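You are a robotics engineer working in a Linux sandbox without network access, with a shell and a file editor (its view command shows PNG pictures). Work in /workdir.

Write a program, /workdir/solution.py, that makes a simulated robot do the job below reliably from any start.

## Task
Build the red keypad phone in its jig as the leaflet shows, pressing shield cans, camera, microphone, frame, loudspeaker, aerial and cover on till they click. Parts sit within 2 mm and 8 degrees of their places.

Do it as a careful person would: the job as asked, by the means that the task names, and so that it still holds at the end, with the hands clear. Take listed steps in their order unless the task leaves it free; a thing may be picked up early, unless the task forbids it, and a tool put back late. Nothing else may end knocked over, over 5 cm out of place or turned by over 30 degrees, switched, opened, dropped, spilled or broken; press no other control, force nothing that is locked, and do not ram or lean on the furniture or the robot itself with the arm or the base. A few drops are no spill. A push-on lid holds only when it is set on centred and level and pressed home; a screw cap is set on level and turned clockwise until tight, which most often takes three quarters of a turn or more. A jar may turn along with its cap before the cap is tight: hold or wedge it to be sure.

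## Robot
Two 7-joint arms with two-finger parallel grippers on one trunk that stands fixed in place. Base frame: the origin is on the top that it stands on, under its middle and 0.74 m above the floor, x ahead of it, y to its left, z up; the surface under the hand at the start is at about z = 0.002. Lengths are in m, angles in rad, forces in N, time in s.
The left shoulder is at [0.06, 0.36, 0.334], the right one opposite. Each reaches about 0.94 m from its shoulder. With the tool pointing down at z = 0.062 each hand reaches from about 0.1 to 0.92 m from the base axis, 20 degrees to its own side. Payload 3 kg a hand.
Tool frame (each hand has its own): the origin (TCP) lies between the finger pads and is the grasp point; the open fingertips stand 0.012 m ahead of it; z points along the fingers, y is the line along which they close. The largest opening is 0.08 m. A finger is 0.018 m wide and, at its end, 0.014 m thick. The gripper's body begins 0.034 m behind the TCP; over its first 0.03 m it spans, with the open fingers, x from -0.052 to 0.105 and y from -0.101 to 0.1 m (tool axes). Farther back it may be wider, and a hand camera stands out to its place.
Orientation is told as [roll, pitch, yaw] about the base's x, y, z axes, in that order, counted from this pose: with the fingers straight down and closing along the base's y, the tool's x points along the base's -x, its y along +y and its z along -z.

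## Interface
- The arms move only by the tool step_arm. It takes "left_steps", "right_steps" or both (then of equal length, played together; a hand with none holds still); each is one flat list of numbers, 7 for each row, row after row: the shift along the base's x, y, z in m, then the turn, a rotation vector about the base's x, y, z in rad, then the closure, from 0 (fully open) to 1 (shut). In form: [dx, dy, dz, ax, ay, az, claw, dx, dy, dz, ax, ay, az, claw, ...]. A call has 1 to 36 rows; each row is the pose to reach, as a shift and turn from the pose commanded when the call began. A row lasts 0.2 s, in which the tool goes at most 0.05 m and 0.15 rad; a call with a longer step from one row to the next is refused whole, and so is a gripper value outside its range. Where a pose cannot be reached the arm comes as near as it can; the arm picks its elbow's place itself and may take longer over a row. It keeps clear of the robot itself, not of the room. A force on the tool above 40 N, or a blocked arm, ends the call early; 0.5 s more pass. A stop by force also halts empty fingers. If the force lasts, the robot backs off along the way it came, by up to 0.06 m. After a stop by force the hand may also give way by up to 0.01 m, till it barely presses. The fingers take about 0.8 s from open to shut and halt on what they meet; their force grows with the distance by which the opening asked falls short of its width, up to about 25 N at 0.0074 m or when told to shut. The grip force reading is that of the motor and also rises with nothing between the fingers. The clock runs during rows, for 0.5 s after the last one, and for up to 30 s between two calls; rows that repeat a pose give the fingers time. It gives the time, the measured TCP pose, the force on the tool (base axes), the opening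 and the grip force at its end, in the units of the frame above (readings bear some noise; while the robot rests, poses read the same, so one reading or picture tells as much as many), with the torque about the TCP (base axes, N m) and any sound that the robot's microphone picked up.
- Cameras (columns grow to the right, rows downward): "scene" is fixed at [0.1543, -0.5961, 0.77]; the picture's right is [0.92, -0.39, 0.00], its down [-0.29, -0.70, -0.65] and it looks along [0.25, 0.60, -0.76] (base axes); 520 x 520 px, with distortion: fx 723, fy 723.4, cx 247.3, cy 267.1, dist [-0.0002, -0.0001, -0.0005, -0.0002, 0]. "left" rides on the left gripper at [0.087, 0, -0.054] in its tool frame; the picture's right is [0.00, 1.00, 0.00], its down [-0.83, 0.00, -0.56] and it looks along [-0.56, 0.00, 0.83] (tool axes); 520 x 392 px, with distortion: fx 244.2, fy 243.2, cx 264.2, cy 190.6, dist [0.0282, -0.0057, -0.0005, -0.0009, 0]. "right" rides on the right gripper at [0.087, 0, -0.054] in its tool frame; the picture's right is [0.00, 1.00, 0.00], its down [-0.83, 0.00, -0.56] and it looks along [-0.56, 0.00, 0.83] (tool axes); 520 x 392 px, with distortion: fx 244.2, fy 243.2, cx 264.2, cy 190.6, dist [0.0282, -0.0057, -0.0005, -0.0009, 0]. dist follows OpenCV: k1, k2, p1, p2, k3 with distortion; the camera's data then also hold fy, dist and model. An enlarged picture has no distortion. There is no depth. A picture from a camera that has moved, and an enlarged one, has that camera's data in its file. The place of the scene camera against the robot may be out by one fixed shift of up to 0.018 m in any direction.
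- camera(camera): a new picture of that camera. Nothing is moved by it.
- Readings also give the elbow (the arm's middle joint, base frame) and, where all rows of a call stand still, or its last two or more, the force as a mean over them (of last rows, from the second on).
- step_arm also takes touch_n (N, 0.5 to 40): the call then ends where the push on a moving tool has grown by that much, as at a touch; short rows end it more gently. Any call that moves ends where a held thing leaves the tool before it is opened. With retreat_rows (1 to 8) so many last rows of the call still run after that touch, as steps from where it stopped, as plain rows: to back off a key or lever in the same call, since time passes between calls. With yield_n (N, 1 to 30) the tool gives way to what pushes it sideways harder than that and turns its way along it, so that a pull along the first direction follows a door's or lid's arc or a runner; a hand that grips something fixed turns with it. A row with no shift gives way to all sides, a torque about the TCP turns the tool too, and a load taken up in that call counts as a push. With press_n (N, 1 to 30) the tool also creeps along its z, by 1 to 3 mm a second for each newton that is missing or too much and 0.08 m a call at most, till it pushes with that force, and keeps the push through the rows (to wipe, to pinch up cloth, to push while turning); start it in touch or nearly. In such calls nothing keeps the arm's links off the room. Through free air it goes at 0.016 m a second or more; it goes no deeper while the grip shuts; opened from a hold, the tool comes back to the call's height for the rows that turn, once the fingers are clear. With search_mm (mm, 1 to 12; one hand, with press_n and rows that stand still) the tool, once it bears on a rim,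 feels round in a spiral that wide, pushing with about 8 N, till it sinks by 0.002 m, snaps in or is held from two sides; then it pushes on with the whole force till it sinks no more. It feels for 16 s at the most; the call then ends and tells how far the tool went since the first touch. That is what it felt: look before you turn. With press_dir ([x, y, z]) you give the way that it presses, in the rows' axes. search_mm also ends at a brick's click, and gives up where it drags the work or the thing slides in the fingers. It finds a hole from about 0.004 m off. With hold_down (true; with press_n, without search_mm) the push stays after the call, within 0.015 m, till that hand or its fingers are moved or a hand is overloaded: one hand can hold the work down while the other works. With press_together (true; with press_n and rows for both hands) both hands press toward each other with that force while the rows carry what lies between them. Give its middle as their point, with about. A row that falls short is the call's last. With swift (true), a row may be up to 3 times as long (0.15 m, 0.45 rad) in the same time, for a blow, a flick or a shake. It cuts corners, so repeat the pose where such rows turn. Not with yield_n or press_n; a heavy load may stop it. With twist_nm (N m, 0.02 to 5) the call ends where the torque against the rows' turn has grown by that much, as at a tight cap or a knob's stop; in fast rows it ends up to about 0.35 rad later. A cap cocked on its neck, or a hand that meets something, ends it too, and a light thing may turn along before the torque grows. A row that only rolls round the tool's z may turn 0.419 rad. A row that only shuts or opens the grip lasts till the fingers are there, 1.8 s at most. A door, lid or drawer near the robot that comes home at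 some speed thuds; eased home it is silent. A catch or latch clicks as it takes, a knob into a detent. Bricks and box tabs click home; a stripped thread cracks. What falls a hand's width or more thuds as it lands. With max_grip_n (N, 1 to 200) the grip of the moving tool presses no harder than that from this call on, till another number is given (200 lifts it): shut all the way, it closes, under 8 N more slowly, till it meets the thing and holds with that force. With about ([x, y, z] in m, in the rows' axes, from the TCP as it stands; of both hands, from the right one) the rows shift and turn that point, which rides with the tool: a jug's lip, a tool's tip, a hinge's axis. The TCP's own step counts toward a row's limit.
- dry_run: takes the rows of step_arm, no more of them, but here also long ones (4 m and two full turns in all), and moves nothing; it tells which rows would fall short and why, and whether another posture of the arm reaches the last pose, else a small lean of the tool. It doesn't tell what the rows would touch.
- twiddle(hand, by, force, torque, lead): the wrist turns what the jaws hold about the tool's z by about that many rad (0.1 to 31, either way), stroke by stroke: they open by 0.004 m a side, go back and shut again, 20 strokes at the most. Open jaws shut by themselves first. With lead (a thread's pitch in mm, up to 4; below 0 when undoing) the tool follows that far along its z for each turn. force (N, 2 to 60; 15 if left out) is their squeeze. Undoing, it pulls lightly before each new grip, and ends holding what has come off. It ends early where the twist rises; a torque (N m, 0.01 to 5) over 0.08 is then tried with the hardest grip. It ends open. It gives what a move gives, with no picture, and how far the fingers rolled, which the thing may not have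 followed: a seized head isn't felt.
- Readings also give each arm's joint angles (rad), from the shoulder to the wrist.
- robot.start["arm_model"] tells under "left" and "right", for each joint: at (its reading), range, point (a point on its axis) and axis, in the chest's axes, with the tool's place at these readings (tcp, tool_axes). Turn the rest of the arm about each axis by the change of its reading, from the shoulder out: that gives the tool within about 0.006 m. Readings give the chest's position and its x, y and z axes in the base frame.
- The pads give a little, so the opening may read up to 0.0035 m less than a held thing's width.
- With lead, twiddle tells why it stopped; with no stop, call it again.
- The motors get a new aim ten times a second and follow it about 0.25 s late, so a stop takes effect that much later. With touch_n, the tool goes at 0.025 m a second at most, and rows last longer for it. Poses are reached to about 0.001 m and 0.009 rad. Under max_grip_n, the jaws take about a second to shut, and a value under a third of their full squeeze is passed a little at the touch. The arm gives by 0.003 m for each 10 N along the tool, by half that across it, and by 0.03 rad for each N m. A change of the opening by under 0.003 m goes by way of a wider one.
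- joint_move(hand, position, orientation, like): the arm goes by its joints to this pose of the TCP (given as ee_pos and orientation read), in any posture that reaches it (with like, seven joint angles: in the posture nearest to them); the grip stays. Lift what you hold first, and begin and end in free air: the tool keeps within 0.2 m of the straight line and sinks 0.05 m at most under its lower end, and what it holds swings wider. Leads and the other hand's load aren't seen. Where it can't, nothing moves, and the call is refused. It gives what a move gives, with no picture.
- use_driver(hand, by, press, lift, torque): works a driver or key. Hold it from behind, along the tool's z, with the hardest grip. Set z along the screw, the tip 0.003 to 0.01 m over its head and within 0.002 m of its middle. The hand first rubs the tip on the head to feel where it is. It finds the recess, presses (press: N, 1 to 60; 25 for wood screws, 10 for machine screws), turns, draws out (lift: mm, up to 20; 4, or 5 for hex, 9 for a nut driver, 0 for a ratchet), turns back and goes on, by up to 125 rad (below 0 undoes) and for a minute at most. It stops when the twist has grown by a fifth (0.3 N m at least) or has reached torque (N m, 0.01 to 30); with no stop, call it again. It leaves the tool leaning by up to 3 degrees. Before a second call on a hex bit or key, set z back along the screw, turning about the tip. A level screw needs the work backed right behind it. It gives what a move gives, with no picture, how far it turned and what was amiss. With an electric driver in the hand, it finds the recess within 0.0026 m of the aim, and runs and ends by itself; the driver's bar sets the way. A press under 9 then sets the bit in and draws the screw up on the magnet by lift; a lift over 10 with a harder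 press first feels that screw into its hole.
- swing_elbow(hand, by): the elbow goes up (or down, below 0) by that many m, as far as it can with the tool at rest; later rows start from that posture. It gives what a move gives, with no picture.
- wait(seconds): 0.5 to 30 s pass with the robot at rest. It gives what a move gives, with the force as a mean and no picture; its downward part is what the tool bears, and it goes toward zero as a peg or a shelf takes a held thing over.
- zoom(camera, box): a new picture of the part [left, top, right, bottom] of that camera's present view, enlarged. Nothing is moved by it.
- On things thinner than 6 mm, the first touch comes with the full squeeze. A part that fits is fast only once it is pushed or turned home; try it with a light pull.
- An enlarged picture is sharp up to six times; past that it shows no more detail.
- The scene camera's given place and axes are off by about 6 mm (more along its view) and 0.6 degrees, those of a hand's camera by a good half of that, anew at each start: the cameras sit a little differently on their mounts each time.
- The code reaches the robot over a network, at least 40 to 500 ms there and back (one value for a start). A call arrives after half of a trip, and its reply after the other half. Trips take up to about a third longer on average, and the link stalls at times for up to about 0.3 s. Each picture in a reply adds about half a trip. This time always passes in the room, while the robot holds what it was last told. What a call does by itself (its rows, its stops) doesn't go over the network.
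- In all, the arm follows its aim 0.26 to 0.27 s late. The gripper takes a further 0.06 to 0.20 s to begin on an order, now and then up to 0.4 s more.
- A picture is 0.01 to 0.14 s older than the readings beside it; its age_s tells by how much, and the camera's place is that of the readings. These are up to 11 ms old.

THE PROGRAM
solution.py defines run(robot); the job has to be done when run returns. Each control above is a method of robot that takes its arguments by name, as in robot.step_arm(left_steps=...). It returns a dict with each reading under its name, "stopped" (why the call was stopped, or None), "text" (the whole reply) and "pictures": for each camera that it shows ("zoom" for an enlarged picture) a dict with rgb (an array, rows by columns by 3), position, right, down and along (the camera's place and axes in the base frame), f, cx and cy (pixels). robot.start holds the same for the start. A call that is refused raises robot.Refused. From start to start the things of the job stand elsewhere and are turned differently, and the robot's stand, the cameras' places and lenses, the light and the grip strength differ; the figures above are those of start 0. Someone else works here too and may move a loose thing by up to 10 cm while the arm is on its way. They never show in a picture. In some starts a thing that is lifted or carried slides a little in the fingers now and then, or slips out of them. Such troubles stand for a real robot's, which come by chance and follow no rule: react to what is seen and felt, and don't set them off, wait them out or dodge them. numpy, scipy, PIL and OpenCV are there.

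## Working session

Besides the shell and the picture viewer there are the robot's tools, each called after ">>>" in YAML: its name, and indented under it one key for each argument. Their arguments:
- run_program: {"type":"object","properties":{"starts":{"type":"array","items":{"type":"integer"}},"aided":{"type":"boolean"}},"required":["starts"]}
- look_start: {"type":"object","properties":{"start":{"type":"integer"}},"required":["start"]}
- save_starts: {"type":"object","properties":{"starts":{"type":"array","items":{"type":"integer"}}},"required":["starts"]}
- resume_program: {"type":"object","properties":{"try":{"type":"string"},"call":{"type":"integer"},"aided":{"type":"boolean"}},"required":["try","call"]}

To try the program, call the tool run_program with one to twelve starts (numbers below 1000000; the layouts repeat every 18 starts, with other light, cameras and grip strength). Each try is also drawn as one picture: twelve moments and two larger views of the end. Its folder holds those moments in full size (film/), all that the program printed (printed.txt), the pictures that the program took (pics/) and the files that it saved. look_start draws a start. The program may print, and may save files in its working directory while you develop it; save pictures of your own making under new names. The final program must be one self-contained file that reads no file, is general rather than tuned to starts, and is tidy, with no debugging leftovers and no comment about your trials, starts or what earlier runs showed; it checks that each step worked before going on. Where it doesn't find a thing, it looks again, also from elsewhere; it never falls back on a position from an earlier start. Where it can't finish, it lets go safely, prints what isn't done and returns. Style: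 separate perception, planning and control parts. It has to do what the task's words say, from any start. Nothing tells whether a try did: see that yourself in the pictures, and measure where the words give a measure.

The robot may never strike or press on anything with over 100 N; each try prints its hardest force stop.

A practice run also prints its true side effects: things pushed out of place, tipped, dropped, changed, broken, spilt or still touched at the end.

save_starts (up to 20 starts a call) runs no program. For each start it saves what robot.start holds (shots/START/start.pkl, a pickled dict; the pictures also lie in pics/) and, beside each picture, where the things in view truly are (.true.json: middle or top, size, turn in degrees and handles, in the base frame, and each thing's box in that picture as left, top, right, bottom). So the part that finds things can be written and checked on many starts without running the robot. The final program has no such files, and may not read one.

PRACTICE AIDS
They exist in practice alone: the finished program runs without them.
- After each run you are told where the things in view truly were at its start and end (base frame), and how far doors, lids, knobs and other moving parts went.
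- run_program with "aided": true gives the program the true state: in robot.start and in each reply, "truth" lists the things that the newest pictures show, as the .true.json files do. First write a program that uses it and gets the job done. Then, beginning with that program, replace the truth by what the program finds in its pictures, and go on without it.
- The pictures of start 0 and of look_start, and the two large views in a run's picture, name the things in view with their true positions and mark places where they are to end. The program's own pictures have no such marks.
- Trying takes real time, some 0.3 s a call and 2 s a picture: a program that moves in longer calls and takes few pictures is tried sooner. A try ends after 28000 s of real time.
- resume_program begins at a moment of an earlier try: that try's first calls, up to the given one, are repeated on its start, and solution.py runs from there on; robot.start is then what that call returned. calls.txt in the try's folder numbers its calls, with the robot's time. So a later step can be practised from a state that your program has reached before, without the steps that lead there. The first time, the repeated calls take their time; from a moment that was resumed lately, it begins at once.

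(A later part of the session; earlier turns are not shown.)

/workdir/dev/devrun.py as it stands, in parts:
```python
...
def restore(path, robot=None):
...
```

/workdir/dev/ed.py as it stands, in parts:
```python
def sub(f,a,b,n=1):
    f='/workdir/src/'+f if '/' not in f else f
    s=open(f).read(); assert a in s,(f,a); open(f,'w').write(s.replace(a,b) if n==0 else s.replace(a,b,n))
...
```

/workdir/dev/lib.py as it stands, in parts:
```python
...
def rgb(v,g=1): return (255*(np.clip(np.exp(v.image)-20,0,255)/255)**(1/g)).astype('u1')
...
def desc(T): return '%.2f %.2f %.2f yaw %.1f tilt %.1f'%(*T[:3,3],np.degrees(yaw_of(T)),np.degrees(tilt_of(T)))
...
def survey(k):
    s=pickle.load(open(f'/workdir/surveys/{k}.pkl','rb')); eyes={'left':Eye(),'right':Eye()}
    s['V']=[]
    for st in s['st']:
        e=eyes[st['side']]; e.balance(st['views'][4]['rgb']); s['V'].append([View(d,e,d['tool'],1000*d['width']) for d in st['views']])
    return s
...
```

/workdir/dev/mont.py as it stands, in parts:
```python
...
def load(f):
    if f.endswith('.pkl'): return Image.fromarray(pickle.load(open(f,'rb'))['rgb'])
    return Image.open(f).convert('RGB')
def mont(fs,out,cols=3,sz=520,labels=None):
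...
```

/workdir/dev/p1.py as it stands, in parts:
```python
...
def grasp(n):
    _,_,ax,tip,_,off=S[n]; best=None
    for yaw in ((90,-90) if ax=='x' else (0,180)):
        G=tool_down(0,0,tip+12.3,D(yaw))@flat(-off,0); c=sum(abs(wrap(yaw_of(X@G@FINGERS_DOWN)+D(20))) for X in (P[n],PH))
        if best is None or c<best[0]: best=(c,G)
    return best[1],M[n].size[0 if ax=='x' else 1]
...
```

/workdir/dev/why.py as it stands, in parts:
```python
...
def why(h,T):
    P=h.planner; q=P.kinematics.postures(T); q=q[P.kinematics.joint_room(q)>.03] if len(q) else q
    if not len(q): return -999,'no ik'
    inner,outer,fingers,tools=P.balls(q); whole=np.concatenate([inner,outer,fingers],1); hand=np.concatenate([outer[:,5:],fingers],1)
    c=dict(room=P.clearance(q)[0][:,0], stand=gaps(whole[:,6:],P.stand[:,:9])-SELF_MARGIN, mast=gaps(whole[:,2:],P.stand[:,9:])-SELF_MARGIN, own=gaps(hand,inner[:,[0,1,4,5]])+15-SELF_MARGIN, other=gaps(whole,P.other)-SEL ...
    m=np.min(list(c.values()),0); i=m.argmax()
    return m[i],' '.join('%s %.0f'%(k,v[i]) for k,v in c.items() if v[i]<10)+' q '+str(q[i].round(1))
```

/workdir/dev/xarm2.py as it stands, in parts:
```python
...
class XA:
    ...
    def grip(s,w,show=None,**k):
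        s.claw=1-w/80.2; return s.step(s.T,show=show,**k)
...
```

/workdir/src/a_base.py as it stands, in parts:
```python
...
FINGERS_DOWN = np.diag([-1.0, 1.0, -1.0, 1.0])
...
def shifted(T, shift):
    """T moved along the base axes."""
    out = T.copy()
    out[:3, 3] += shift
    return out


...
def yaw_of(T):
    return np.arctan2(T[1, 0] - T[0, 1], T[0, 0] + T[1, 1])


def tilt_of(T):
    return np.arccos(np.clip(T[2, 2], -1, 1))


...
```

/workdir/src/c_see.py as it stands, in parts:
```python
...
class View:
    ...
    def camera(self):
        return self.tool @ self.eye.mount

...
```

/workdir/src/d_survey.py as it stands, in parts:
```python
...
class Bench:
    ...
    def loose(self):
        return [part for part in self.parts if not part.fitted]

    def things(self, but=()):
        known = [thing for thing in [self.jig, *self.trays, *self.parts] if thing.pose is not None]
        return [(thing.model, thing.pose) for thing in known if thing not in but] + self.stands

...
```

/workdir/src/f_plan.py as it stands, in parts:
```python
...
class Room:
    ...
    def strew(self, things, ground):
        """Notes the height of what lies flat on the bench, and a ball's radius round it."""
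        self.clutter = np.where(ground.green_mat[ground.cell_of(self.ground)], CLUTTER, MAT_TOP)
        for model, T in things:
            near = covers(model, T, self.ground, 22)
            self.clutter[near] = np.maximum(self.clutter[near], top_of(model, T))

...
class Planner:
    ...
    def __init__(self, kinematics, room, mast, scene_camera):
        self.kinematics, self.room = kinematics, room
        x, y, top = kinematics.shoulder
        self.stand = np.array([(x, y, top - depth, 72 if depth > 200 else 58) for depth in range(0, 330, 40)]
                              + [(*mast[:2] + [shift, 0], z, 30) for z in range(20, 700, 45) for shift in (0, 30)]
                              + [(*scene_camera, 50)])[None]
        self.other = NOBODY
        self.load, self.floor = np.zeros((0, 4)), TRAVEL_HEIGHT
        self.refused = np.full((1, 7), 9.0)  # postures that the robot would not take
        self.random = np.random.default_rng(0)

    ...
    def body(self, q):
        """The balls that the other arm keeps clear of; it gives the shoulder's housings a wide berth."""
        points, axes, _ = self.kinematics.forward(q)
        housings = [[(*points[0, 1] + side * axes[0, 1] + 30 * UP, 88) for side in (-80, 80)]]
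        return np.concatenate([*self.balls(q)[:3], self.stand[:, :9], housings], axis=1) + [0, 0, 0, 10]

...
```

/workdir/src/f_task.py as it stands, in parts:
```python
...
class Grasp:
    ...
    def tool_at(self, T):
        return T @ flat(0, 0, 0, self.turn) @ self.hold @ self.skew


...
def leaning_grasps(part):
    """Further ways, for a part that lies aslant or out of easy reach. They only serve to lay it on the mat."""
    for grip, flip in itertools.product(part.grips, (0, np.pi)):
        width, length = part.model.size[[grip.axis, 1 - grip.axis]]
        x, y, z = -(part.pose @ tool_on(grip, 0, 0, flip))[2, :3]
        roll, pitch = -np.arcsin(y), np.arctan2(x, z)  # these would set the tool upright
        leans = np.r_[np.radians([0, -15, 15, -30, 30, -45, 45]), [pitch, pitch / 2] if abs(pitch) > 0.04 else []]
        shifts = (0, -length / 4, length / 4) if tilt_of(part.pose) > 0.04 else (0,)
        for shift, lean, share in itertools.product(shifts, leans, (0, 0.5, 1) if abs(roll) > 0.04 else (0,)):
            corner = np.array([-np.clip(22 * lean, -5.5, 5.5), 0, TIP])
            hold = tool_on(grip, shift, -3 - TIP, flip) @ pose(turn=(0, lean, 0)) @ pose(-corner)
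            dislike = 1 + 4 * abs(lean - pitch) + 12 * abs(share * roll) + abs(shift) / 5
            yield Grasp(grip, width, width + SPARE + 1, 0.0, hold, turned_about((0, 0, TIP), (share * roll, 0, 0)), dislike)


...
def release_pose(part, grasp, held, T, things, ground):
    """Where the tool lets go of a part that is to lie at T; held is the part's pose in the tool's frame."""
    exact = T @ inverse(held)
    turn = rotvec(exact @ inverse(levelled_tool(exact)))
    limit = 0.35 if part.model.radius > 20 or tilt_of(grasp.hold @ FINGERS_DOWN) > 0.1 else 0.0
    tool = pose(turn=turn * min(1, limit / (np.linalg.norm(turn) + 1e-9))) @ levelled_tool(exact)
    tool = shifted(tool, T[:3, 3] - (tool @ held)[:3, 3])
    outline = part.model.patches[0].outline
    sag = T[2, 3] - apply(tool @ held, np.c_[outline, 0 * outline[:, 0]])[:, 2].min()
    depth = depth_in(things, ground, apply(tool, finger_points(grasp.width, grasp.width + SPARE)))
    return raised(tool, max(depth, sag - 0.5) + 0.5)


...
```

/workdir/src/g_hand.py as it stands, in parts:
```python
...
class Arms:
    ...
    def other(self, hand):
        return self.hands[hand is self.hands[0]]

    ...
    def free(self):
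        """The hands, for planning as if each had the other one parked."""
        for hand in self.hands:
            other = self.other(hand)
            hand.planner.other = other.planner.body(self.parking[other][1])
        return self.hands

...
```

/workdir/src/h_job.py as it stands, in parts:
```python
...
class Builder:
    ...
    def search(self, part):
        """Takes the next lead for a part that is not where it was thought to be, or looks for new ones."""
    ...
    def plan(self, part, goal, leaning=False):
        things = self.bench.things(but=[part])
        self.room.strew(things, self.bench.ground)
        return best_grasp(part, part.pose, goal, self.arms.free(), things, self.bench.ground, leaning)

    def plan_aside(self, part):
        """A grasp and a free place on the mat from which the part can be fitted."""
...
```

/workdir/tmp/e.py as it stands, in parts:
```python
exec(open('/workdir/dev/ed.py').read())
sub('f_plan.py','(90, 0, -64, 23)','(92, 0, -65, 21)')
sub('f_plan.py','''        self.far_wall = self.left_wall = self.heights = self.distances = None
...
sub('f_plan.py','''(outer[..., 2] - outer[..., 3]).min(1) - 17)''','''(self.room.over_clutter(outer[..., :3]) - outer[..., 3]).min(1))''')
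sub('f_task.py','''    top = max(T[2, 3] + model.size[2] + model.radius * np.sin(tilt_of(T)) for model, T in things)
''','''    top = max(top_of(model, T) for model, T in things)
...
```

```bash
cd /workdir && cat dev/devrun.py dev/devlog.py dev/off.py dev/lib.py dev/why.py dev/x1.py dev/ed.py dev/mont.py; nproc; free -g
```

```text
# ---- dev only: checkpoints and resuming ----
import copy, zlib
RESUME = None
_calls = [0]
_call = Link.call
def _counted(self, control, **a):
    r = _call(self, control, **a); _calls[0] += 1
    if r.get('heard'): log('      heard', r['heard'], 'at call', _calls[0], control)
    if r.get('stopped'): log('      stopped', r['stopped'], 'at call', _calls[0], control)
    for t in r.get('truth') or []: TRUTH[t['name']] = t
    return r
TRUTH = {}
_TN = {'torch': 'torch module', 'SIM card': 'sim card', 'battery': 'phone battery', 'camera': 'phone camera', 'loudspeaker': 'round loudspeaker'}
def truth_of(part):
    t = TRUTH.get(_TN.get(part.name, part.name))
    return t and 'true %s yaw %s tilt %s' % (np.round(np.array(t['centre']) * 1000).astype(int), t['yaw'], t['tilt'])
Link.call = _counted
_install = Builder.install
def _save(b):
    things = [b.bench.jig, *b.bench.trays, *b.bench.parts]
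    g = b.bench.ground
    st = dict(calls=_calls[0], start={k: v for k, v in b.start.items() if k != 'pictures'}, sounds=b.link.sounds,
              reply={k: v for k, v in b.link.reply.items() if k != 'pictures'},
              things={t.name: {k: v for k, v in vars(t).items() if k in ('pose', 'leads', 'fitted', 'failed_grasps', 'placed', 'clicked', 'presses', 'doubts', 'nudges', 'misses', 'guise_name')} for t in things},
              stands=[([t.name for t in things if t.model is m][0], T) for m, T in b.bench.stands],
              ground=(g.blue, g.green, g.blue_mat, g.green_mat), room=(b.room.far_wall, b.room.left_wall, b.room.heights.astype('f4')),
              hands=[dict(eye=vars(h.eye), other=h.planner.other, asked_opening=h.asked_opening, reluctance=h.reluctance, unfit=h in b.arms.unfit) for h in b.arms.hands])
    open('state_%04d.pk' % _calls[0], 'wb').write(zlib.compress(pickle.dumps(st), 1))
def _saving(self, part):
    _save(self); log(' -- try', part.name, truth_of(part), 'call', _calls[0], 'real %.0f' % (time.time() - _t0))
    return _install(self, part)
Builder.install = _saving
_init = Builder.__init__
def _keeping(self, robot):
    _init(self, robot); self.start = robot.start
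Builder.__init__ = _keeping
_t0 = time.time()
def restore(path, robot=None):
    st = pickle.loads(zlib.decompress(open(path, 'rb').read()))
    class R: start = dict(st['start'], pictures={'scene': {'position': [.1543, -.5961, .77]}})
    b = Builder(R); b.link.robot = robot; b.link.reply = st['reply']; b.link.sounds = set() if isinstance(st['sounds'], list) else st['sounds']; _calls[0] = st['calls']
    things = {t.name: t for t in [b.bench.jig, *b.bench.trays, *b.bench.parts]}
    for n, d in st['things'].items(): vars(things[n]).update(d)
    b.bench.stands = [(things[n].model, T) for n, T in st['stands']]
    g = b.bench.ground = Ground([]) if False else Ground.__new__(Ground)
    g.points = np.dstack([np.moveaxis(np.indices(g.SHAPE), 0, -1) * g.CELL + g.CORNER, np.full(g.SHAPE, MAT_TOP)])
    g.blue, g.green, g.blue_mat, g.green_mat = st['ground']; b.room.furnish(*st['room'])
    for h, d in zip(b.arms.hands, st['hands']):
        vars(h.eye).update(d['eye']); h.planner.other = d['other']; h.asked_opening = d['asked_opening']; h.reluctance = d['reluctance']
        if d['unfit']: b.arms.unfit.append(h)
    b.arms.choose_parking(b.bench.jig.pose[:2, 3]); b.arms.working = min(b.arms.hands, key=lambda h: h.reluctance)
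    for p in b.bench.parts: p.clicked = p.clicked or p.fitted
    return b
_run = run
def run(robot):
    if not RESUME: return _run(robot)
    b = restore(RESUME, robot); b.build(); b.finish()


import pickle, time
np.set_printoptions(suppress=True,linewidth=170,precision=2)
D=np.radians
def desc(T): return '%.2f %.2f %.2f yaw %.1f tilt %.1f'%(*T[:3,3],np.degrees(yaw_of(T)),np.degrees(tilt_of(T)))
def log(*a,**k): print(*a,**k)
_kept=[0]
def keep(name,views,**data):
    if not views: return
    _kept[0]+=1
    vs=[dict(jpg=cv2.imencode('.jpg',np.uint8(np.clip(np.exp(v.image)-19.5,0,255)),[1,97])[1],f=v.focal,cx=v.centre[0],cy=v.centre[1],tool=v.tool,opening=v.opening,mount=v.eye.mount,gain=v.eye.focal_gain) for v in views]
    pickle.dump(dict(views=vs,**data),open('%03d_%s.pkl'%(_kept[0],name.replace(' ','_')),'wb'))
# offline: restore a checkpoint
exec(open('/workdir/dev/lib.py').read())
exec(open('/workdir/dev/devrun.py').read())
def state(k,which=-1):
    fs=sorted(glob.glob(f'/workdir/runs/03[46]_start{k}/state_*.pk'))+sorted(glob.glob(f'/workdir/runs/039_start{k}/state_*.pk'))
    return restore(fs[which]) if fs else None
import glob,pickle,sys,time
for f in sorted(glob.glob('/workdir/src/[a-z]_*.py')): exec(compile(open(f).read(),f,'exec'))
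from PIL import Image
sys.path.insert(0,'/workdir/dev')
from mont import mont
np.set_printoptions(suppress=True,linewidth=170,precision=2)
D=np.radians
def eye0():
    e=Eye(); e.mount=NOMINAL_MOUNT@pose((.78,.56,-4.66),np.array([-1.54,-3.38,2.88])/1000); return e
def loadview(f,eye,bias=(-1.04,-.63,-.15,1.08e-3,.69e-3,-.21e-3)):
    p=pickle.load(open(f,'rb')); C=np.eye(4); C[:3,:3]=Rotation.from_matrix(np.array([p['right'],p['down'],p['along']]).T).as_matrix(); C[:3,3]=np.array(p['position'])*1000
    b=np.array(bias); C[:3,:3]=pose(turn=-b[3:])[:3,:3]@C[:3,:3]; C[:3,3]-=b[:3]
    v=View(p,eye,C@inverse(NOMINAL_MOUNT),1000*p.get('width',.08)); v.name=f.split('/')[-1]; return v
def rgb(v,g=1): return (255*(np.clip(np.exp(v.image)-20,0,255)/255)**(1/g)).astype('u1')
def overlay(v,items,g=1,cover=()):
    im=rgb(v,g).copy()
    for m,T in items:
        t=Trace(m,T,v,.6,cover); o,w=t.nearest(.25)
        for u,wi in zip(t.pixels,w): cv2.circle(im,(int(u[0]*16),int(u[1]*16)),18,(0,255,0) if wi>.4 else (255,0,255),-1,cv2.LINE_AA,4)
    return im
def desc(T): return '%.2f %.2f %.2f yaw %.1f tilt %.1f'%(*T[:3,3],np.degrees(yaw_of(T)),np.degrees(tilt_of(T)))
def loadv2(f,eye):
    p=pickle.load(open(f,'rb')); v=View(p,eye,p['tool'],1000*p['width']); v.name=f.split('/')[-1]; return v
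def ortho(v,T,x0,x1,y0,y1,z,res=.1):
    g=np.mgrid[y1:y0:-res,x0:x1:res]; P=apply(T,np.dstack([g[1],g[0],np.full(g[0].shape,z)])); px=v.project(P)
    ok=np.all((px>0)&(px<PICTURE-1),-1); return v.sample(px),ok
def log(*a,**k): print(*a,**k)
NAMES={'front shell':'shell','keypad':'keypad','display':'display','earpiece':'earpiece','circuit board':'board','vibration motor':'motor','earphone jack':'jack','torch module':'torch','sim card':'sim','phone battery':'battery','large shield can':'lcan','small shield can':'scan','phone camera':'camera','microphone':'microphone','inner frame':'frame','round loudspeaker':'speaker','aerial':'aerial','back cover':'cover'}
def survey(k):
    s=pickle.load(open(f'/workdir/surveys/{k}.pkl','rb')); eyes={'left':Eye(),'right':Eye()}
    s['V']=[]
    for st in s['st']:
        e=eyes[st['side']]; e.balance(st['views'][4]['rgb']); s['V'].append([View(d,e,d['tool'],1000*d['width']) for d in st['views']])
    return s
def sheet_rgb(sh,g=1): 
    im=np.clip(np.exp(sh.image)-20,0,255)*sh.valid[...,None]; return np.ascontiguousarray(np.uint8(255*(im/255)**(1/g)).transpose(1,0,2)[::-1,::-1])
def truth_poses(s):
    out={}
    for n,t in s['truth'].items():
        if n in NAMES: out[NAMES[n]]=flat(t['centre'][0]*1000,t['centre'][1]*1000,t['foot_top_z'][0]*1000,D(t['yaw']))
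    return out
M=dict(shell=shell_model(),earpiece=earpiece_model(),display=display_model(),keypad=keypad_model(),board=board_model(),scan=can_model(15,13,2.6),lcan=can_model(24,20,2.6),microphone=microphone_model(),camera=camera_model(),frame=frame_model(),aerial=aerial_model(),motor=motor_model(),speaker=loudspeaker_model(),sim=sim_model(),torch=torch_model(),jack=jack_model(),battery=battery_model(),cover=cover_model())
SHORT=dict(zip(['front shell','earpiece','display','keypad','circuit board','small shield can','large shield can','microphone','camera','inner frame','aerial','vibration motor','loudspeaker','SIM card','torch','earphone jack','battery','back cover'],M))
def keep(*a,**k): pass
def kept(f):
    d=pickle.load(open(f,'rb')); vs=[]
    for v in d['views']:
        e=Eye(); e.mount=v['mount']; e.focal_gain=v['gain']; vs.append(View(dict(v,rgb=cv2.imdecode(v['jpg'],1)),e,v['tool'],v['opening']))
    d['views']=vs; return d
# why is a pose infeasible?
def why(h,T):
    P=h.planner; q=P.kinematics.postures(T); q=q[P.kinematics.joint_room(q)>.03] if len(q) else q
    if not len(q): return -999,'no ik'
    inner,outer,fingers,tools=P.balls(q); whole=np.concatenate([inner,outer,fingers],1); hand=np.concatenate([outer[:,5:],fingers],1)
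    c=dict(room=P.clearance(q)[0][:,0], stand=gaps(whole[:,6:],P.stand[:,:9])-SELF_MARGIN, mast=gaps(whole[:,2:],P.stand[:,9:])-SELF_MARGIN, own=gaps(hand,inner[:,[0,1,4,5]])+15-SELF_MARGIN, other=gaps(whole,P.other)-SELF_MARGIN)
    m=np.min(list(c.values()),0); i=m.argmax()
    return m[i],' '.join('%s %.0f'%(k,v[i]) for k,v in c.items() if v[i]<10)+' q '+str(q[i].round(1))

def run(robot):
    b = restore(RESUME, robot); bench = b.bench; out = []
    b.room.strew(bench.things(), bench.ground)
    L, Rh = b.arms.hands
    first = True
    for hand, centre, ang in ((L, (60, 360), -45), (Rh, (60, 360), -45), (Rh, (60, 360), -80), (Rh, (0, 0), 20), (L, (0, 0), 30), (L, (60, 360), 0)):
        b.arms.use(hand); u = np.array([np.cos(D(ang)), np.sin(D(ang)), 0])
        for rel, lean in ((180, 0), (180, -15), (180, -28), (0, 45), (90, 0), (135, 0)):
            # rel 180: camera points away from the centre
            T = flat(*(np.array([*centre, 0]) + 230 * u)[:2], 60, D(ang + rel)) @ pose(turn=(0, D(lean), 0)) @ FINGERS_DOWN
            try:
                hand.set_opening(30); hand.go(T)
            except Trouble as t: log(hand.side, centre, ang, rel, lean, t); continue
            rows = np.array([[*(-u * (20 + 4.5 * k) / 1000 + [0, 0, -min(.045, .02 * (k + 1))]), 0, 0, 0, .62] for k in range(36)])
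            r = robot.dry_run(**{hand.side + '_steps': rows.ravel().tolist()})
            if first: log(r['text']); first = False
            log(hand.side, centre, ang, rel, lean, '|', str(r.get(hand.side + ' hand would fall short'))[:230])
            out.append(dict(side=hand.side, T=hand.tool, q=hand.joints, other=b.arms.other(hand).joints, rows=rows, text=r['text']))
    pickle.dump(out, open('dry.pk', 'wb'))
    b.finish()
def sub(f,a,b,n=1):
    f='/workdir/src/'+f if '/' not in f else f
    s=open(f).read(); assert a in s,(f,a); open(f,'w').write(s.replace(a,b) if n==0 else s.replace(a,b,n))
def cut(f,a,b,new):
    f='/workdir/src/'+f if '/' not in f else f
    s=open(f).read(); i=s.index(a); j=len(s) if b is None else s.index(b,i); open(f,'w').write(s[:i]+new+s[j:])
import sys,pickle,numpy as np
from PIL import Image, ImageDraw
def load(f):
    if f.endswith('.pkl'): return Image.fromarray(pickle.load(open(f,'rb'))['rgb'])
    return Image.open(f).convert('RGB')
def mont(fs,out,cols=3,sz=520,labels=None):
    ims=[load(f) if isinstance(f,str) else Image.fromarray(f) for f in fs]
    ims=[i.resize((int(i.width*sz/max(i.size)),int(i.height*sz/max(i.size))),Image.LANCZOS) for i in ims]
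    h=max(i.height for i in ims); w=max(i.width for i in ims)
    im=Image.new('RGB',(w*min(cols,len(ims)),h*((len(ims)+cols-1)//cols)))
    for k,i in enumerate(ims):
        l=labels[k] if labels else (fs[k].split('/')[-1] if isinstance(fs[k],str) else '')
        ImageDraw.Draw(i).text((3,3),l,fill=(255,255,0))
        im.paste(i,(w*(k%cols),h*(k//cols)))
    im.save(out)
if __name__=='__main__':
    mont(sys.argv[3:],'/workdir/tmp/a.png',int(sys.argv[1]),int(sys.argv[2]))
2
               total        used        free      shared  buff/cache   available
Mem:               3           0           3           0           0           3
Swap:              0           0           0
```

```bash
cd /workdir && cat > tmp/t1.py <<'EOF'
exec(open('/workdir/dev/off.py').read()); exec(open('/workdir/dev/why.py').read())
import re
b=restore('runs/041_start7/state_0112.pk') if False else restore(sorted(glob.glob('runs/041_start7/state_*.pk'))[0])
b.room.strew(b.bench.things(), b.bench.ground)
for d in pickle.load(open('runs/044_start7/dry.pk','rb')):
    h=b.arms.hands[d['side']=='right']; o=b.arms.other(h); h.planner.other=o.planner.body(d['other'])
    m=re.search(r'\(row (\d+): ([^;]*)',d['text'])
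    k=int(m.group(1)) if m else 36
    T=shifted(d['T'],1000*d['rows'][max(k-2,0)][:3])
    print(d['side'],k,m and m.group(2)[-18:],T[:3,3].round(0),'yaw %.0f tilt %.0f'%(np.degrees(yaw_of(T@FINGERS_DOWN)),np.degrees(tilt_of(T@FINGERS_DOWN))),why(h,T)[1])
EOF
python tmp/t1.py
```

```text
left 14 t the robot's body [170. 250.  15.] yaw 135 tilt 0 stand 7 q [ 0.4  0.3  0.1  2.9 -2.7  0.1 -0.7]
left 17 t the robot's body [161. 259.  14.] yaw 135 tilt 15  q [ 0.2  0.5  0.8  2.9  1.9 -0.3  1.5]
left 15 s at the shoulder) [166. 253.  15.] yaw 135 tilt 28 room -9 q [-1.9 -0.7  2.6  2.6 -2.5 -0.5 -0.7]
left 18 t the robot's body [158. 263.  15.] yaw -45 tilt 45 room 0 mast 1 q [-0.6 -1.2  2.1  2.8  1.3  1.5 -0.9]
left 3 t the robot's body [205. 215.  20.] yaw 45 tilt 0  q [ 0.6  0.3 -0.1  2.8 -2.5 -0.  -2.5]
left 9 t the robot's body [186. 234.  15.] yaw 90 tilt 0  q [ 0.6  0.3  0.   2.8 -2.8  0.  -1.3]
right 14 t the robot's body [170. 250.  15.] yaw 135 tilt 0 other -17 q [-2.3 -0.8 -2.6  1.9 -0.7  0.7 -0.5]
right 17 t the robot's body [161. 259.  15.] yaw 135 tilt 15 other 0 q [-2.1 -0.8 -2.8  2.  -0.   0.3 -1. ]
right 19 meet the other arm [155. 265.  15.] yaw 135 tilt 28 room -8 other 7 q [ 0.6  1.   0.7  2.  -0.4  0.2 -0.9]
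right 2 t the robot's body [208. 211.  40.] yaw 45 tilt 0 other 6 q [-2.5 -0.8 -2.5  2.  -0.8  0.7  1. ]
right 11 t the robot's body [180. 240.  15.] yaw 90 tilt 0 other -8 q [-2.4 -0.9 -2.5  1.9 -0.8  0.7  0.3]
right 17 t the robot's body [ 85. 219.  15.] yaw 100 tilt 15 mast 3 other 0 q [ 1.2  0.7  0.2  2.2 -0.7  0.1  0.3]
left 30 t the robot's body [73. 43. 15.] yaw -150 tilt 0 mast -42 q [-1.2 -0.5  2.6  2.5 -2.1 -0.3  0.9]
left 33 t the robot's body [62. 35. 15.] yaw -150 tilt 15 mast -36 q [-1.4 -0.5  2.6  2.7 -1.4 -0.5 -0. ]
left 36 t the robot's body [50. 29. 15.] yaw -150 tilt 28 room 3 mast -32 q [-2.4 -0.6 -2.8  2.8 -1.  -0.4 -0.7]
left 36 None [50. 28. 15.] yaw 30 tilt 45 room 5 mast -44 q [-1.1 -0.4  2.5  2.8  1.9  1.   0.2]
left 18 t the robot's body [119.  69.  15.] yaw 120 tilt 0 mast -36 q [-1.6 -0.5  2.8  2.5 -2.5 -0.2 -0.5]
left 28 t the robot's body [80. 47. 15.] yaw 165 tilt 0 mast -40 q [-1.  -0.6  2.3  2.6 -1.8 -0.5 -0.2]
left 15 t the robot's body [212. 360.  15.] yaw 180 tilt 0 stand 3 q [-0.4  0.3  0.1  2.9 -2.7  0.1 -0.7]
left 17 t the robot's body [202. 360.  15.] yaw -180 tilt 15  q [-0.6  0.5  0.8  2.9  1.9 -0.3  1.5]
left 15 s at the shoulder) [211. 360.  15.] yaw 180 tilt 28 room -11 q [-2.7 -0.7  2.6  2.6 -2.5 -0.5 -0.7]
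left 19 t the robot's body [193. 360.  15.] yaw 0 tilt 45 room -11 stand 8 mast 9 q [-1.7 -0.8  2.1  2.9  1.   1.1 -0.7]
left 4 t the robot's body [261. 360.  15.] yaw 90 tilt 0 stand 9 q [-0.2  0.3 -0.   2.8 -2.5 -0.  -2.4]
left 9 t the robot's body [238. 360.  15.] yaw 135 tilt 0  q [-0.1  0.3 -0.   2.8 -2.8  0.  -1.3]
```

```bash
cd /workdir && cat > tmp/t2.py <<'EOF'
exec(open('/workdir/dev/lib.py').read())
s=survey(7)
ims=[rgb(V[4],1.3) for V in s['V']]
print([V[4].camera[:3,3].round(0) for V in s['V']])
mont(ims,'tmp/a.png',3,520)
print({k:(np.round(np.array(t['centre'])*1000),t['yaw']) for k,t in s['truth'].items() if 'mat' in k or 'can' in k})
EOF
python tmp/t2.py; ls runs/041_start7 | head -50
```

```text
[array([250., 327., 340.]), array([445., 386., 340.]), array([445., 666., 339.]), array([245., 666., 339.]), array([245., 106., 340.]), array([445., 106., 340.])]
{'large shield can': (array([142., 276.,   1.]), 36.0), 'small shield can': (array([348., 217.,  12.]), -100.0)}
001_calibration_left.pkl
002_calibration_right.pkl
003_found_front_shell.pkl
004_held_front_shell.pkl
005_steep_front_shell.pkl
006_found_front_shell.pkl
007_held_front_shell.pkl
008_held_front_shell.pkl
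009_set_front_shell.pkl
010_found_earpiece.pkl
011_held_earpiece.pkl
012_held_earpiece.pkl
013_set_earpiece.pkl
014_found_display.pkl
015_held_display.pkl
016_held_display.pkl
017_set_display.pkl
018_found_keypad.pkl
019_held_keypad.pkl
020_held_keypad.pkl
021_set_keypad.pkl
022_found_circuit_board.pkl
023_held_circuit_board.pkl
024_held_circuit_board.pkl
025_set_circuit_board.pkl
026_found_small_shield_can.pkl
027_held_small_shield_can.pkl
028_held_small_shield_can.pkl
029_set_small_shield_can.pkl
030_set_small_shield_can.pkl
031_found_large_shield_can.pkl
032_found_large_shield_can.pkl
033_found_large_shield_can.pkl
034_found_large_shield_can.pkl
035_found_large_shield_can.pkl
036_found_large_shield_can.pkl
037_found_large_shield_can.pkl
038_found_large_shield_can.pkl
039_found_large_shield_can.pkl
040_found_large_shield_can.pkl
calls.txt
film
film.png
pics
printed.txt
solution.py
state_0112.pk
state_0137.pk
state_0188.pk
state_0227.pk
```

View /workdir/tmp/a.png

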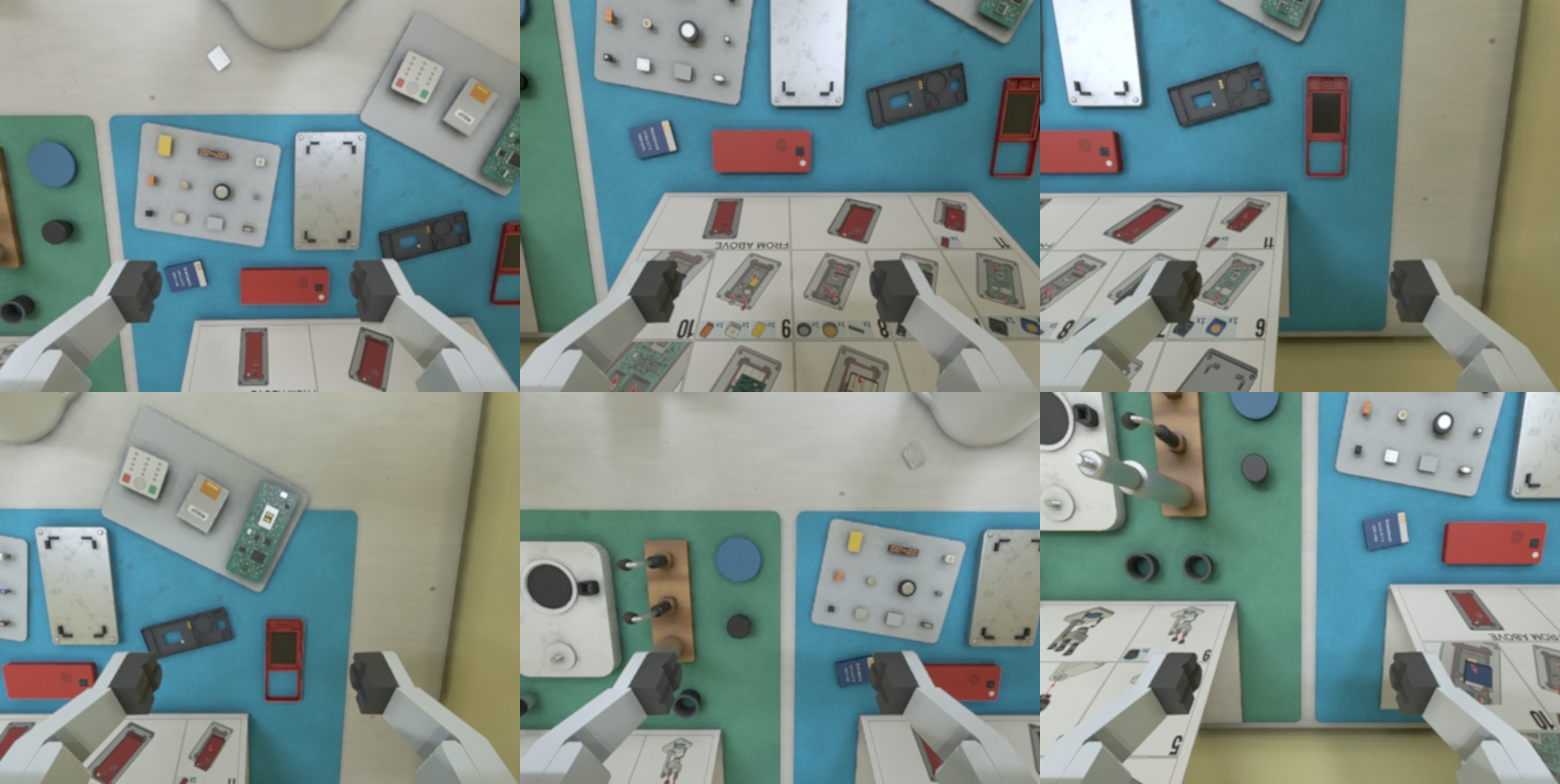

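```bash
cd /workdir && ls shots/4/pics runs/040_start4 runs/040_start4/film | head -60; python dev/mont.py 3 520 shots/4/pics/*scene*.png shots/7/pics/*scene*.png $(ls runs/040_start4/film/* | sed -n 6p)
```

```text
runs/040_start4:
001_calibration_left.pkl
002_calibration_right.pkl
003_found_front_shell.pkl
004_found_front_shell.pkl
005_held_front_shell.pkl
006_held_front_shell.pkl
007_set_front_shell.pkl
008_found_earpiece.pkl
009_held_earpiece.pkl
010_held_earpiece.pkl
011_found_earpiece.pkl
012_held_earpiece.pkl
013_held_earpiece.pkl
014_set_earpiece.pkl
015_found_display.pkl
016_held_display.pkl
017_held_display.pkl
018_set_display.pkl
calls.txt
film
film.png
pics
printed.txt
solution.py
state_0103.pk
state_0151.pk
state_0179.pk
state_0215.pk
state_0250.pk

runs/040_start4/film:
00_0s.png
01_16s.png
02_41s.png
03_62s.png
04_78s.png
05_104s.png
06_122s.png
07_184s.png
08_220s.png
09_260s.png
10_327s.png
11_382s.png

shots/4/pics:
000_left.json
000_left.png
000_left.true.json
000_right.json
000_right.png
000_right.true.json
000_scene.json
000_scene.png
000_scene.true.json
```

View /workdir/tmp/a.png

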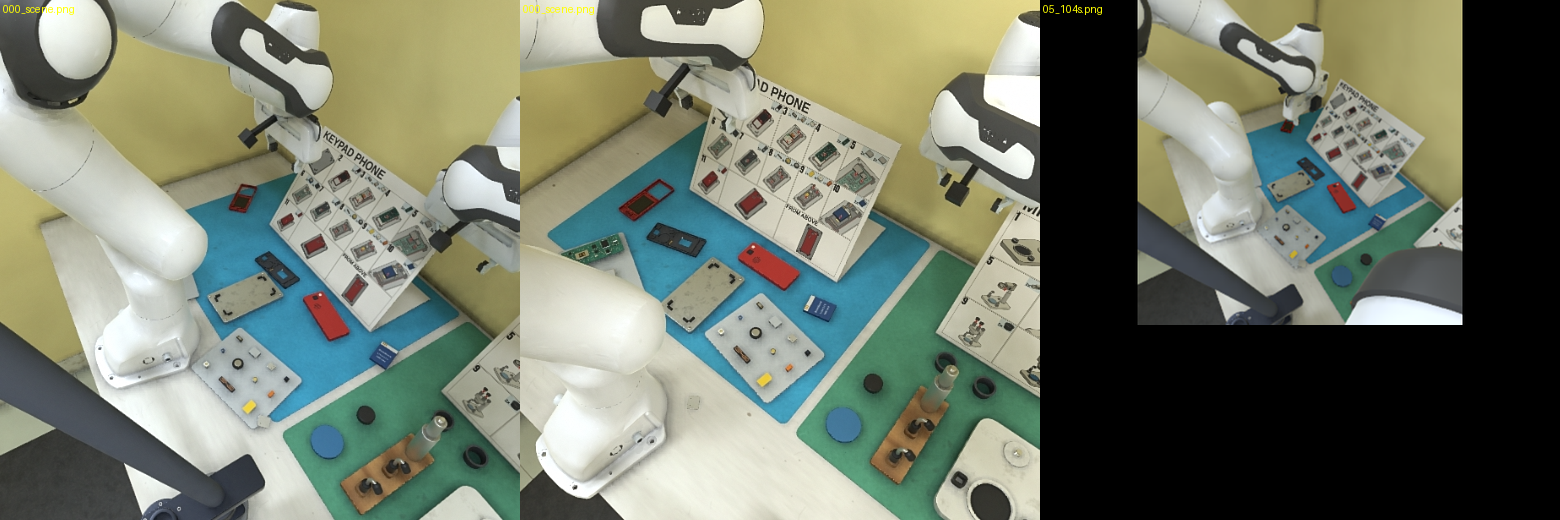

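```bash
cd /workdir && cat > tmp/t3.py <<'EOF'
import json,numpy as np
for k in (4,):
    c=json.load(open(f'shots/{k}/pics/000_scene.json')); 
    P=np.array(c['position'])*1000
    def ray(u,v): return np.array(c['along'])+np.array(c['right'])*(u-c['cx'])/c['f']+np.array(c['down'])*(v-c['cy'])/c['f']
    for name,u,v,z in (('foot',205,488,25),('plate',252,455,10),('plate',265,487,10),('colL',0,325,400),('colR',0,395,400)):
        r=ray(u,v); print(name,(P+r*(z-P[2])/r[2]).round(0))
EOF
python tmp/t3.py; python - <<'EOF'
from PIL import Image
Image.open('/workdir/shots/4/pics/000_scene.png').crop((0,280,320,520)).resize((1120,840),Image.LANCZOS).save('/workdir/tmp/a.png')
EOF
```

```text
foot [-15.  36.  25.]
plate [84. 47. 10.]
plate [ 77. -10.  10.]
colL [-166.  205.  400.]
colR [-178.  113.  400.]
```

View /workdir/tmp/a.png

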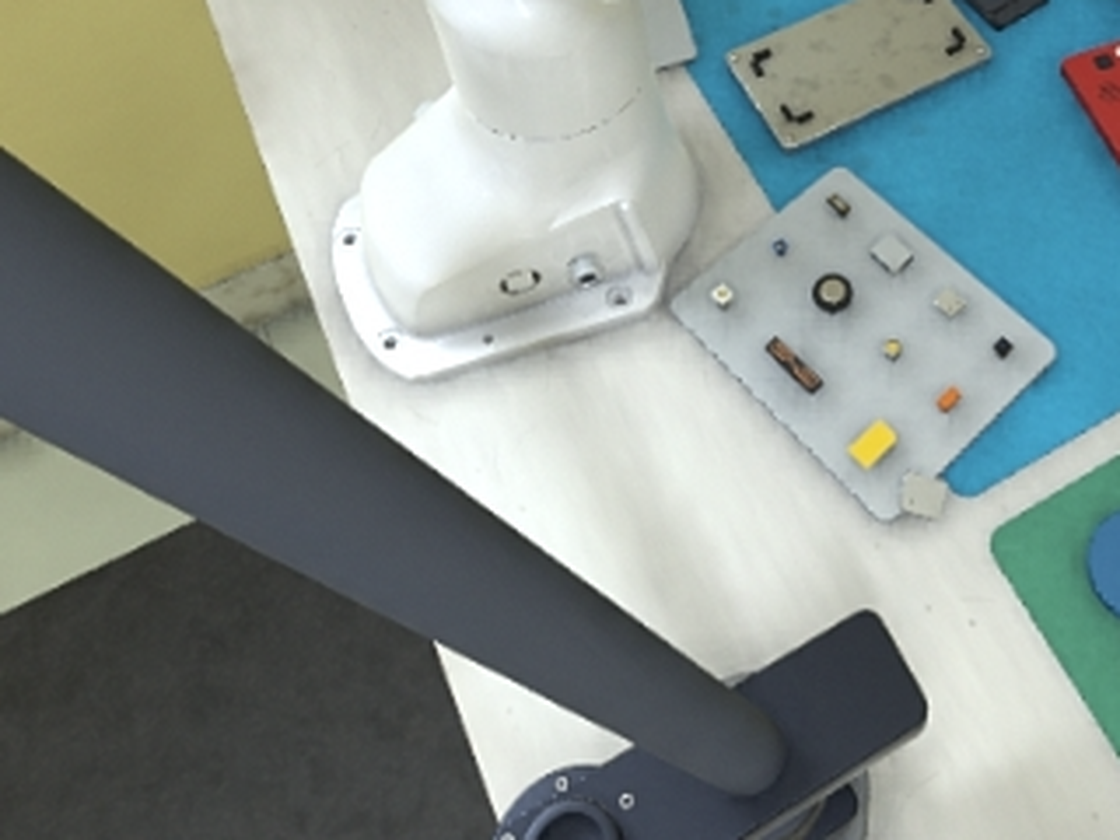

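```bash
cd /workdir && python - <<'EOF'
exec(open('dev/ed.py').read())
sub('f_plan.py','''        self.stand = np.array([(x, y, top - depth, 72 if depth > 200 else 58) for depth in range(0, 330, 40)]
                              + [(*mast[:2] + [shift, 0], z, 30) for z in range(20, 700, 45) for shift in (0, 30)]
''','''        self.stand = np.array([(x, y, top - depth, 80 if depth >= 200 else 58) for depth in range(0, 330, 40)]
                              + [(*mast[:2], z, 30) for z in range(20, 700, 35)] + [(mast[0] + 50, mast[1], 50, 35)]
''')
sub('f_task.py','''np.radians([0, -15, 15, -30, 30, -45, 45])''','''np.radians([0, -15, 15, -30, 30, -38, 45, 52, 58])''')
sub('f_task.py','''    limit = 0.35 if part.model.radius > 20 or tilt_of(grasp.hold @ FINGERS_DOWN) > 0.1 else 0.0
''','''    lean = tilt_of(grasp.hold @ FINGERS_DOWN)
    limit = max(0.35, lean - 0.3) if part.model.radius > 20 or lean > 0.1 else 0.0
''')
EOF
cat > tmp/t4.py <<'EOF'
exec(open('/workdir/dev/off.py').read()); exec(open('/workdir/dev/why.py').read())
b=restore(sys.argv[1])
for p in b.bench.loose():
    t=time.time(); g=b.plan(p,p.mouth); goal=None
    if not g: g,goal=b.plan_aside(p)
    print(p.name,desc(p.pose),'|',g and (g.hand.side,g.grip.axis,'cost %.1f'%g.cost,desc(g.hold@g.skew@FINGERS_DOWN)),goal is not None and desc(goal),'%.0fs'%(time.time()-t))
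    if g:
        b.arms.free(); print('      ',why(g.hand,g.tool_at(p.pose))[1])
    p.fitted=True; p.pose=p.place
EOF
python tmp/t4.py runs/040_start4/state_0250.pk
```

```text
keypad 106.52 477.46 13.10 yaw -98.5 tilt 0.0 | None False 1s
circuit board 138.20 635.95 13.10 yaw -99.3 tilt 0.0 | ('left', 0, 'cost 5.4', '0.00 0.00 11.80 yaw -90.0 tilt 0.0') False 1s
        q [ 1.1 -0.6 -2.2  2.7  1.7 -0.4  0.1]
small shield can 216.41 179.21 11.30 yaw -75.4 tilt 0.0 | ('left', 1, 'cost 5.0', '0.00 0.00 12.70 yaw 180.0 tilt 0.0') False 0s
        q [-1.5 -0.3  2.8  2.9  1.8  0.1  1.3]
large shield can 143.60 89.66 2.00 yaw -41.0 tilt 0.0 | None False 0s
microphone 147.56 261.53 13.10 yaw -76.3 tilt 0.0 | None False 2s
camera 227.26 137.58 13.10 yaw -75.5 tilt 0.0 | ('left', 0, 'cost 4.0', '0.00 0.00 13.30 yaw -90.0 tilt 0.0') False 0s
        q [ 2.6 -0.6 -2.1  2.9 -1.6  0.5 -0.8]
inner frame 379.59 408.98 2.00 yaw 6.8 tilt 0.0 | ('left', 0, 'cost 6.8', '0.00 30.00 14.80 yaw -90.0 tilt 0.0') False 0s
        q [-2.5 -0.4  2.5  2.7  1.4  0.2 -2.7]
aerial 116.54 188.02 13.10 yaw -75.4 tilt 0.0 | None False 18s
vibration motor 171.24 169.34 13.10 yaw -75.4 tilt 0.0 | ('left', 1, 'cost 6.6', '0.00 0.00 12.70 yaw 180.0 tilt 0.0') False 0s
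        q [ 1.2  0.3  0.2  2.8  2.3 -0.1  0.9]
loudspeaker 158.74 217.77 13.10 yaw -75.4 tilt 0.0 | ('left', 1, 'cost 7.9', '0.00 0.00 13.90 yaw 180.0 tilt 0.0') False 0s
        q [ 0.7  0.3  0.   2.9 -2.6  0.  -1.2]
SIM card 132.82 126.21 13.10 yaw -75.1 tilt 0.0 | ('left', 0, 'cost 13.1', '0.00 0.00 9.30 yaw -90.0 tilt 0.0') False 0s
        q [ 1.   0.3 -0.1  2.8 -1.9 -0.  -0.1]
torch 101.04 248.18 13.10 yaw -74.7 tilt 0.0 | None False 1s
earphone jack 182.35 126.94 13.10 yaw -75.0 tilt 0.0 | ('left', 0, 'cost 3.6', '0.00 0.00 14.80 yaw 90.0 tilt 0.0') False 0s
        q [-2.3 -0.4 -2.7  2.7  2.1 -0.2 -0.6]
battery 443.11 83.97 2.00 yaw -71.9 tilt 0.0 | ('left', 0, 'cost 5.7', '0.00 0.00 15.60 yaw -90.0 tilt 0.0') False 0s
       room 6 q [ 2.8 -0.7 -2.3  2.3 -1.1  0.6 -1.4]
back cover 398.41 229.94 2.00 yaw -8.2 tilt 0.0 | ('left', 0, 'cost 6.2', '-10.50 0.00 16.30 yaw -90.0 tilt 0.0') False 2s
       room 2 q [-2.2 -0.4  2.8  2.7  1.1  0.2 -2.1]
```

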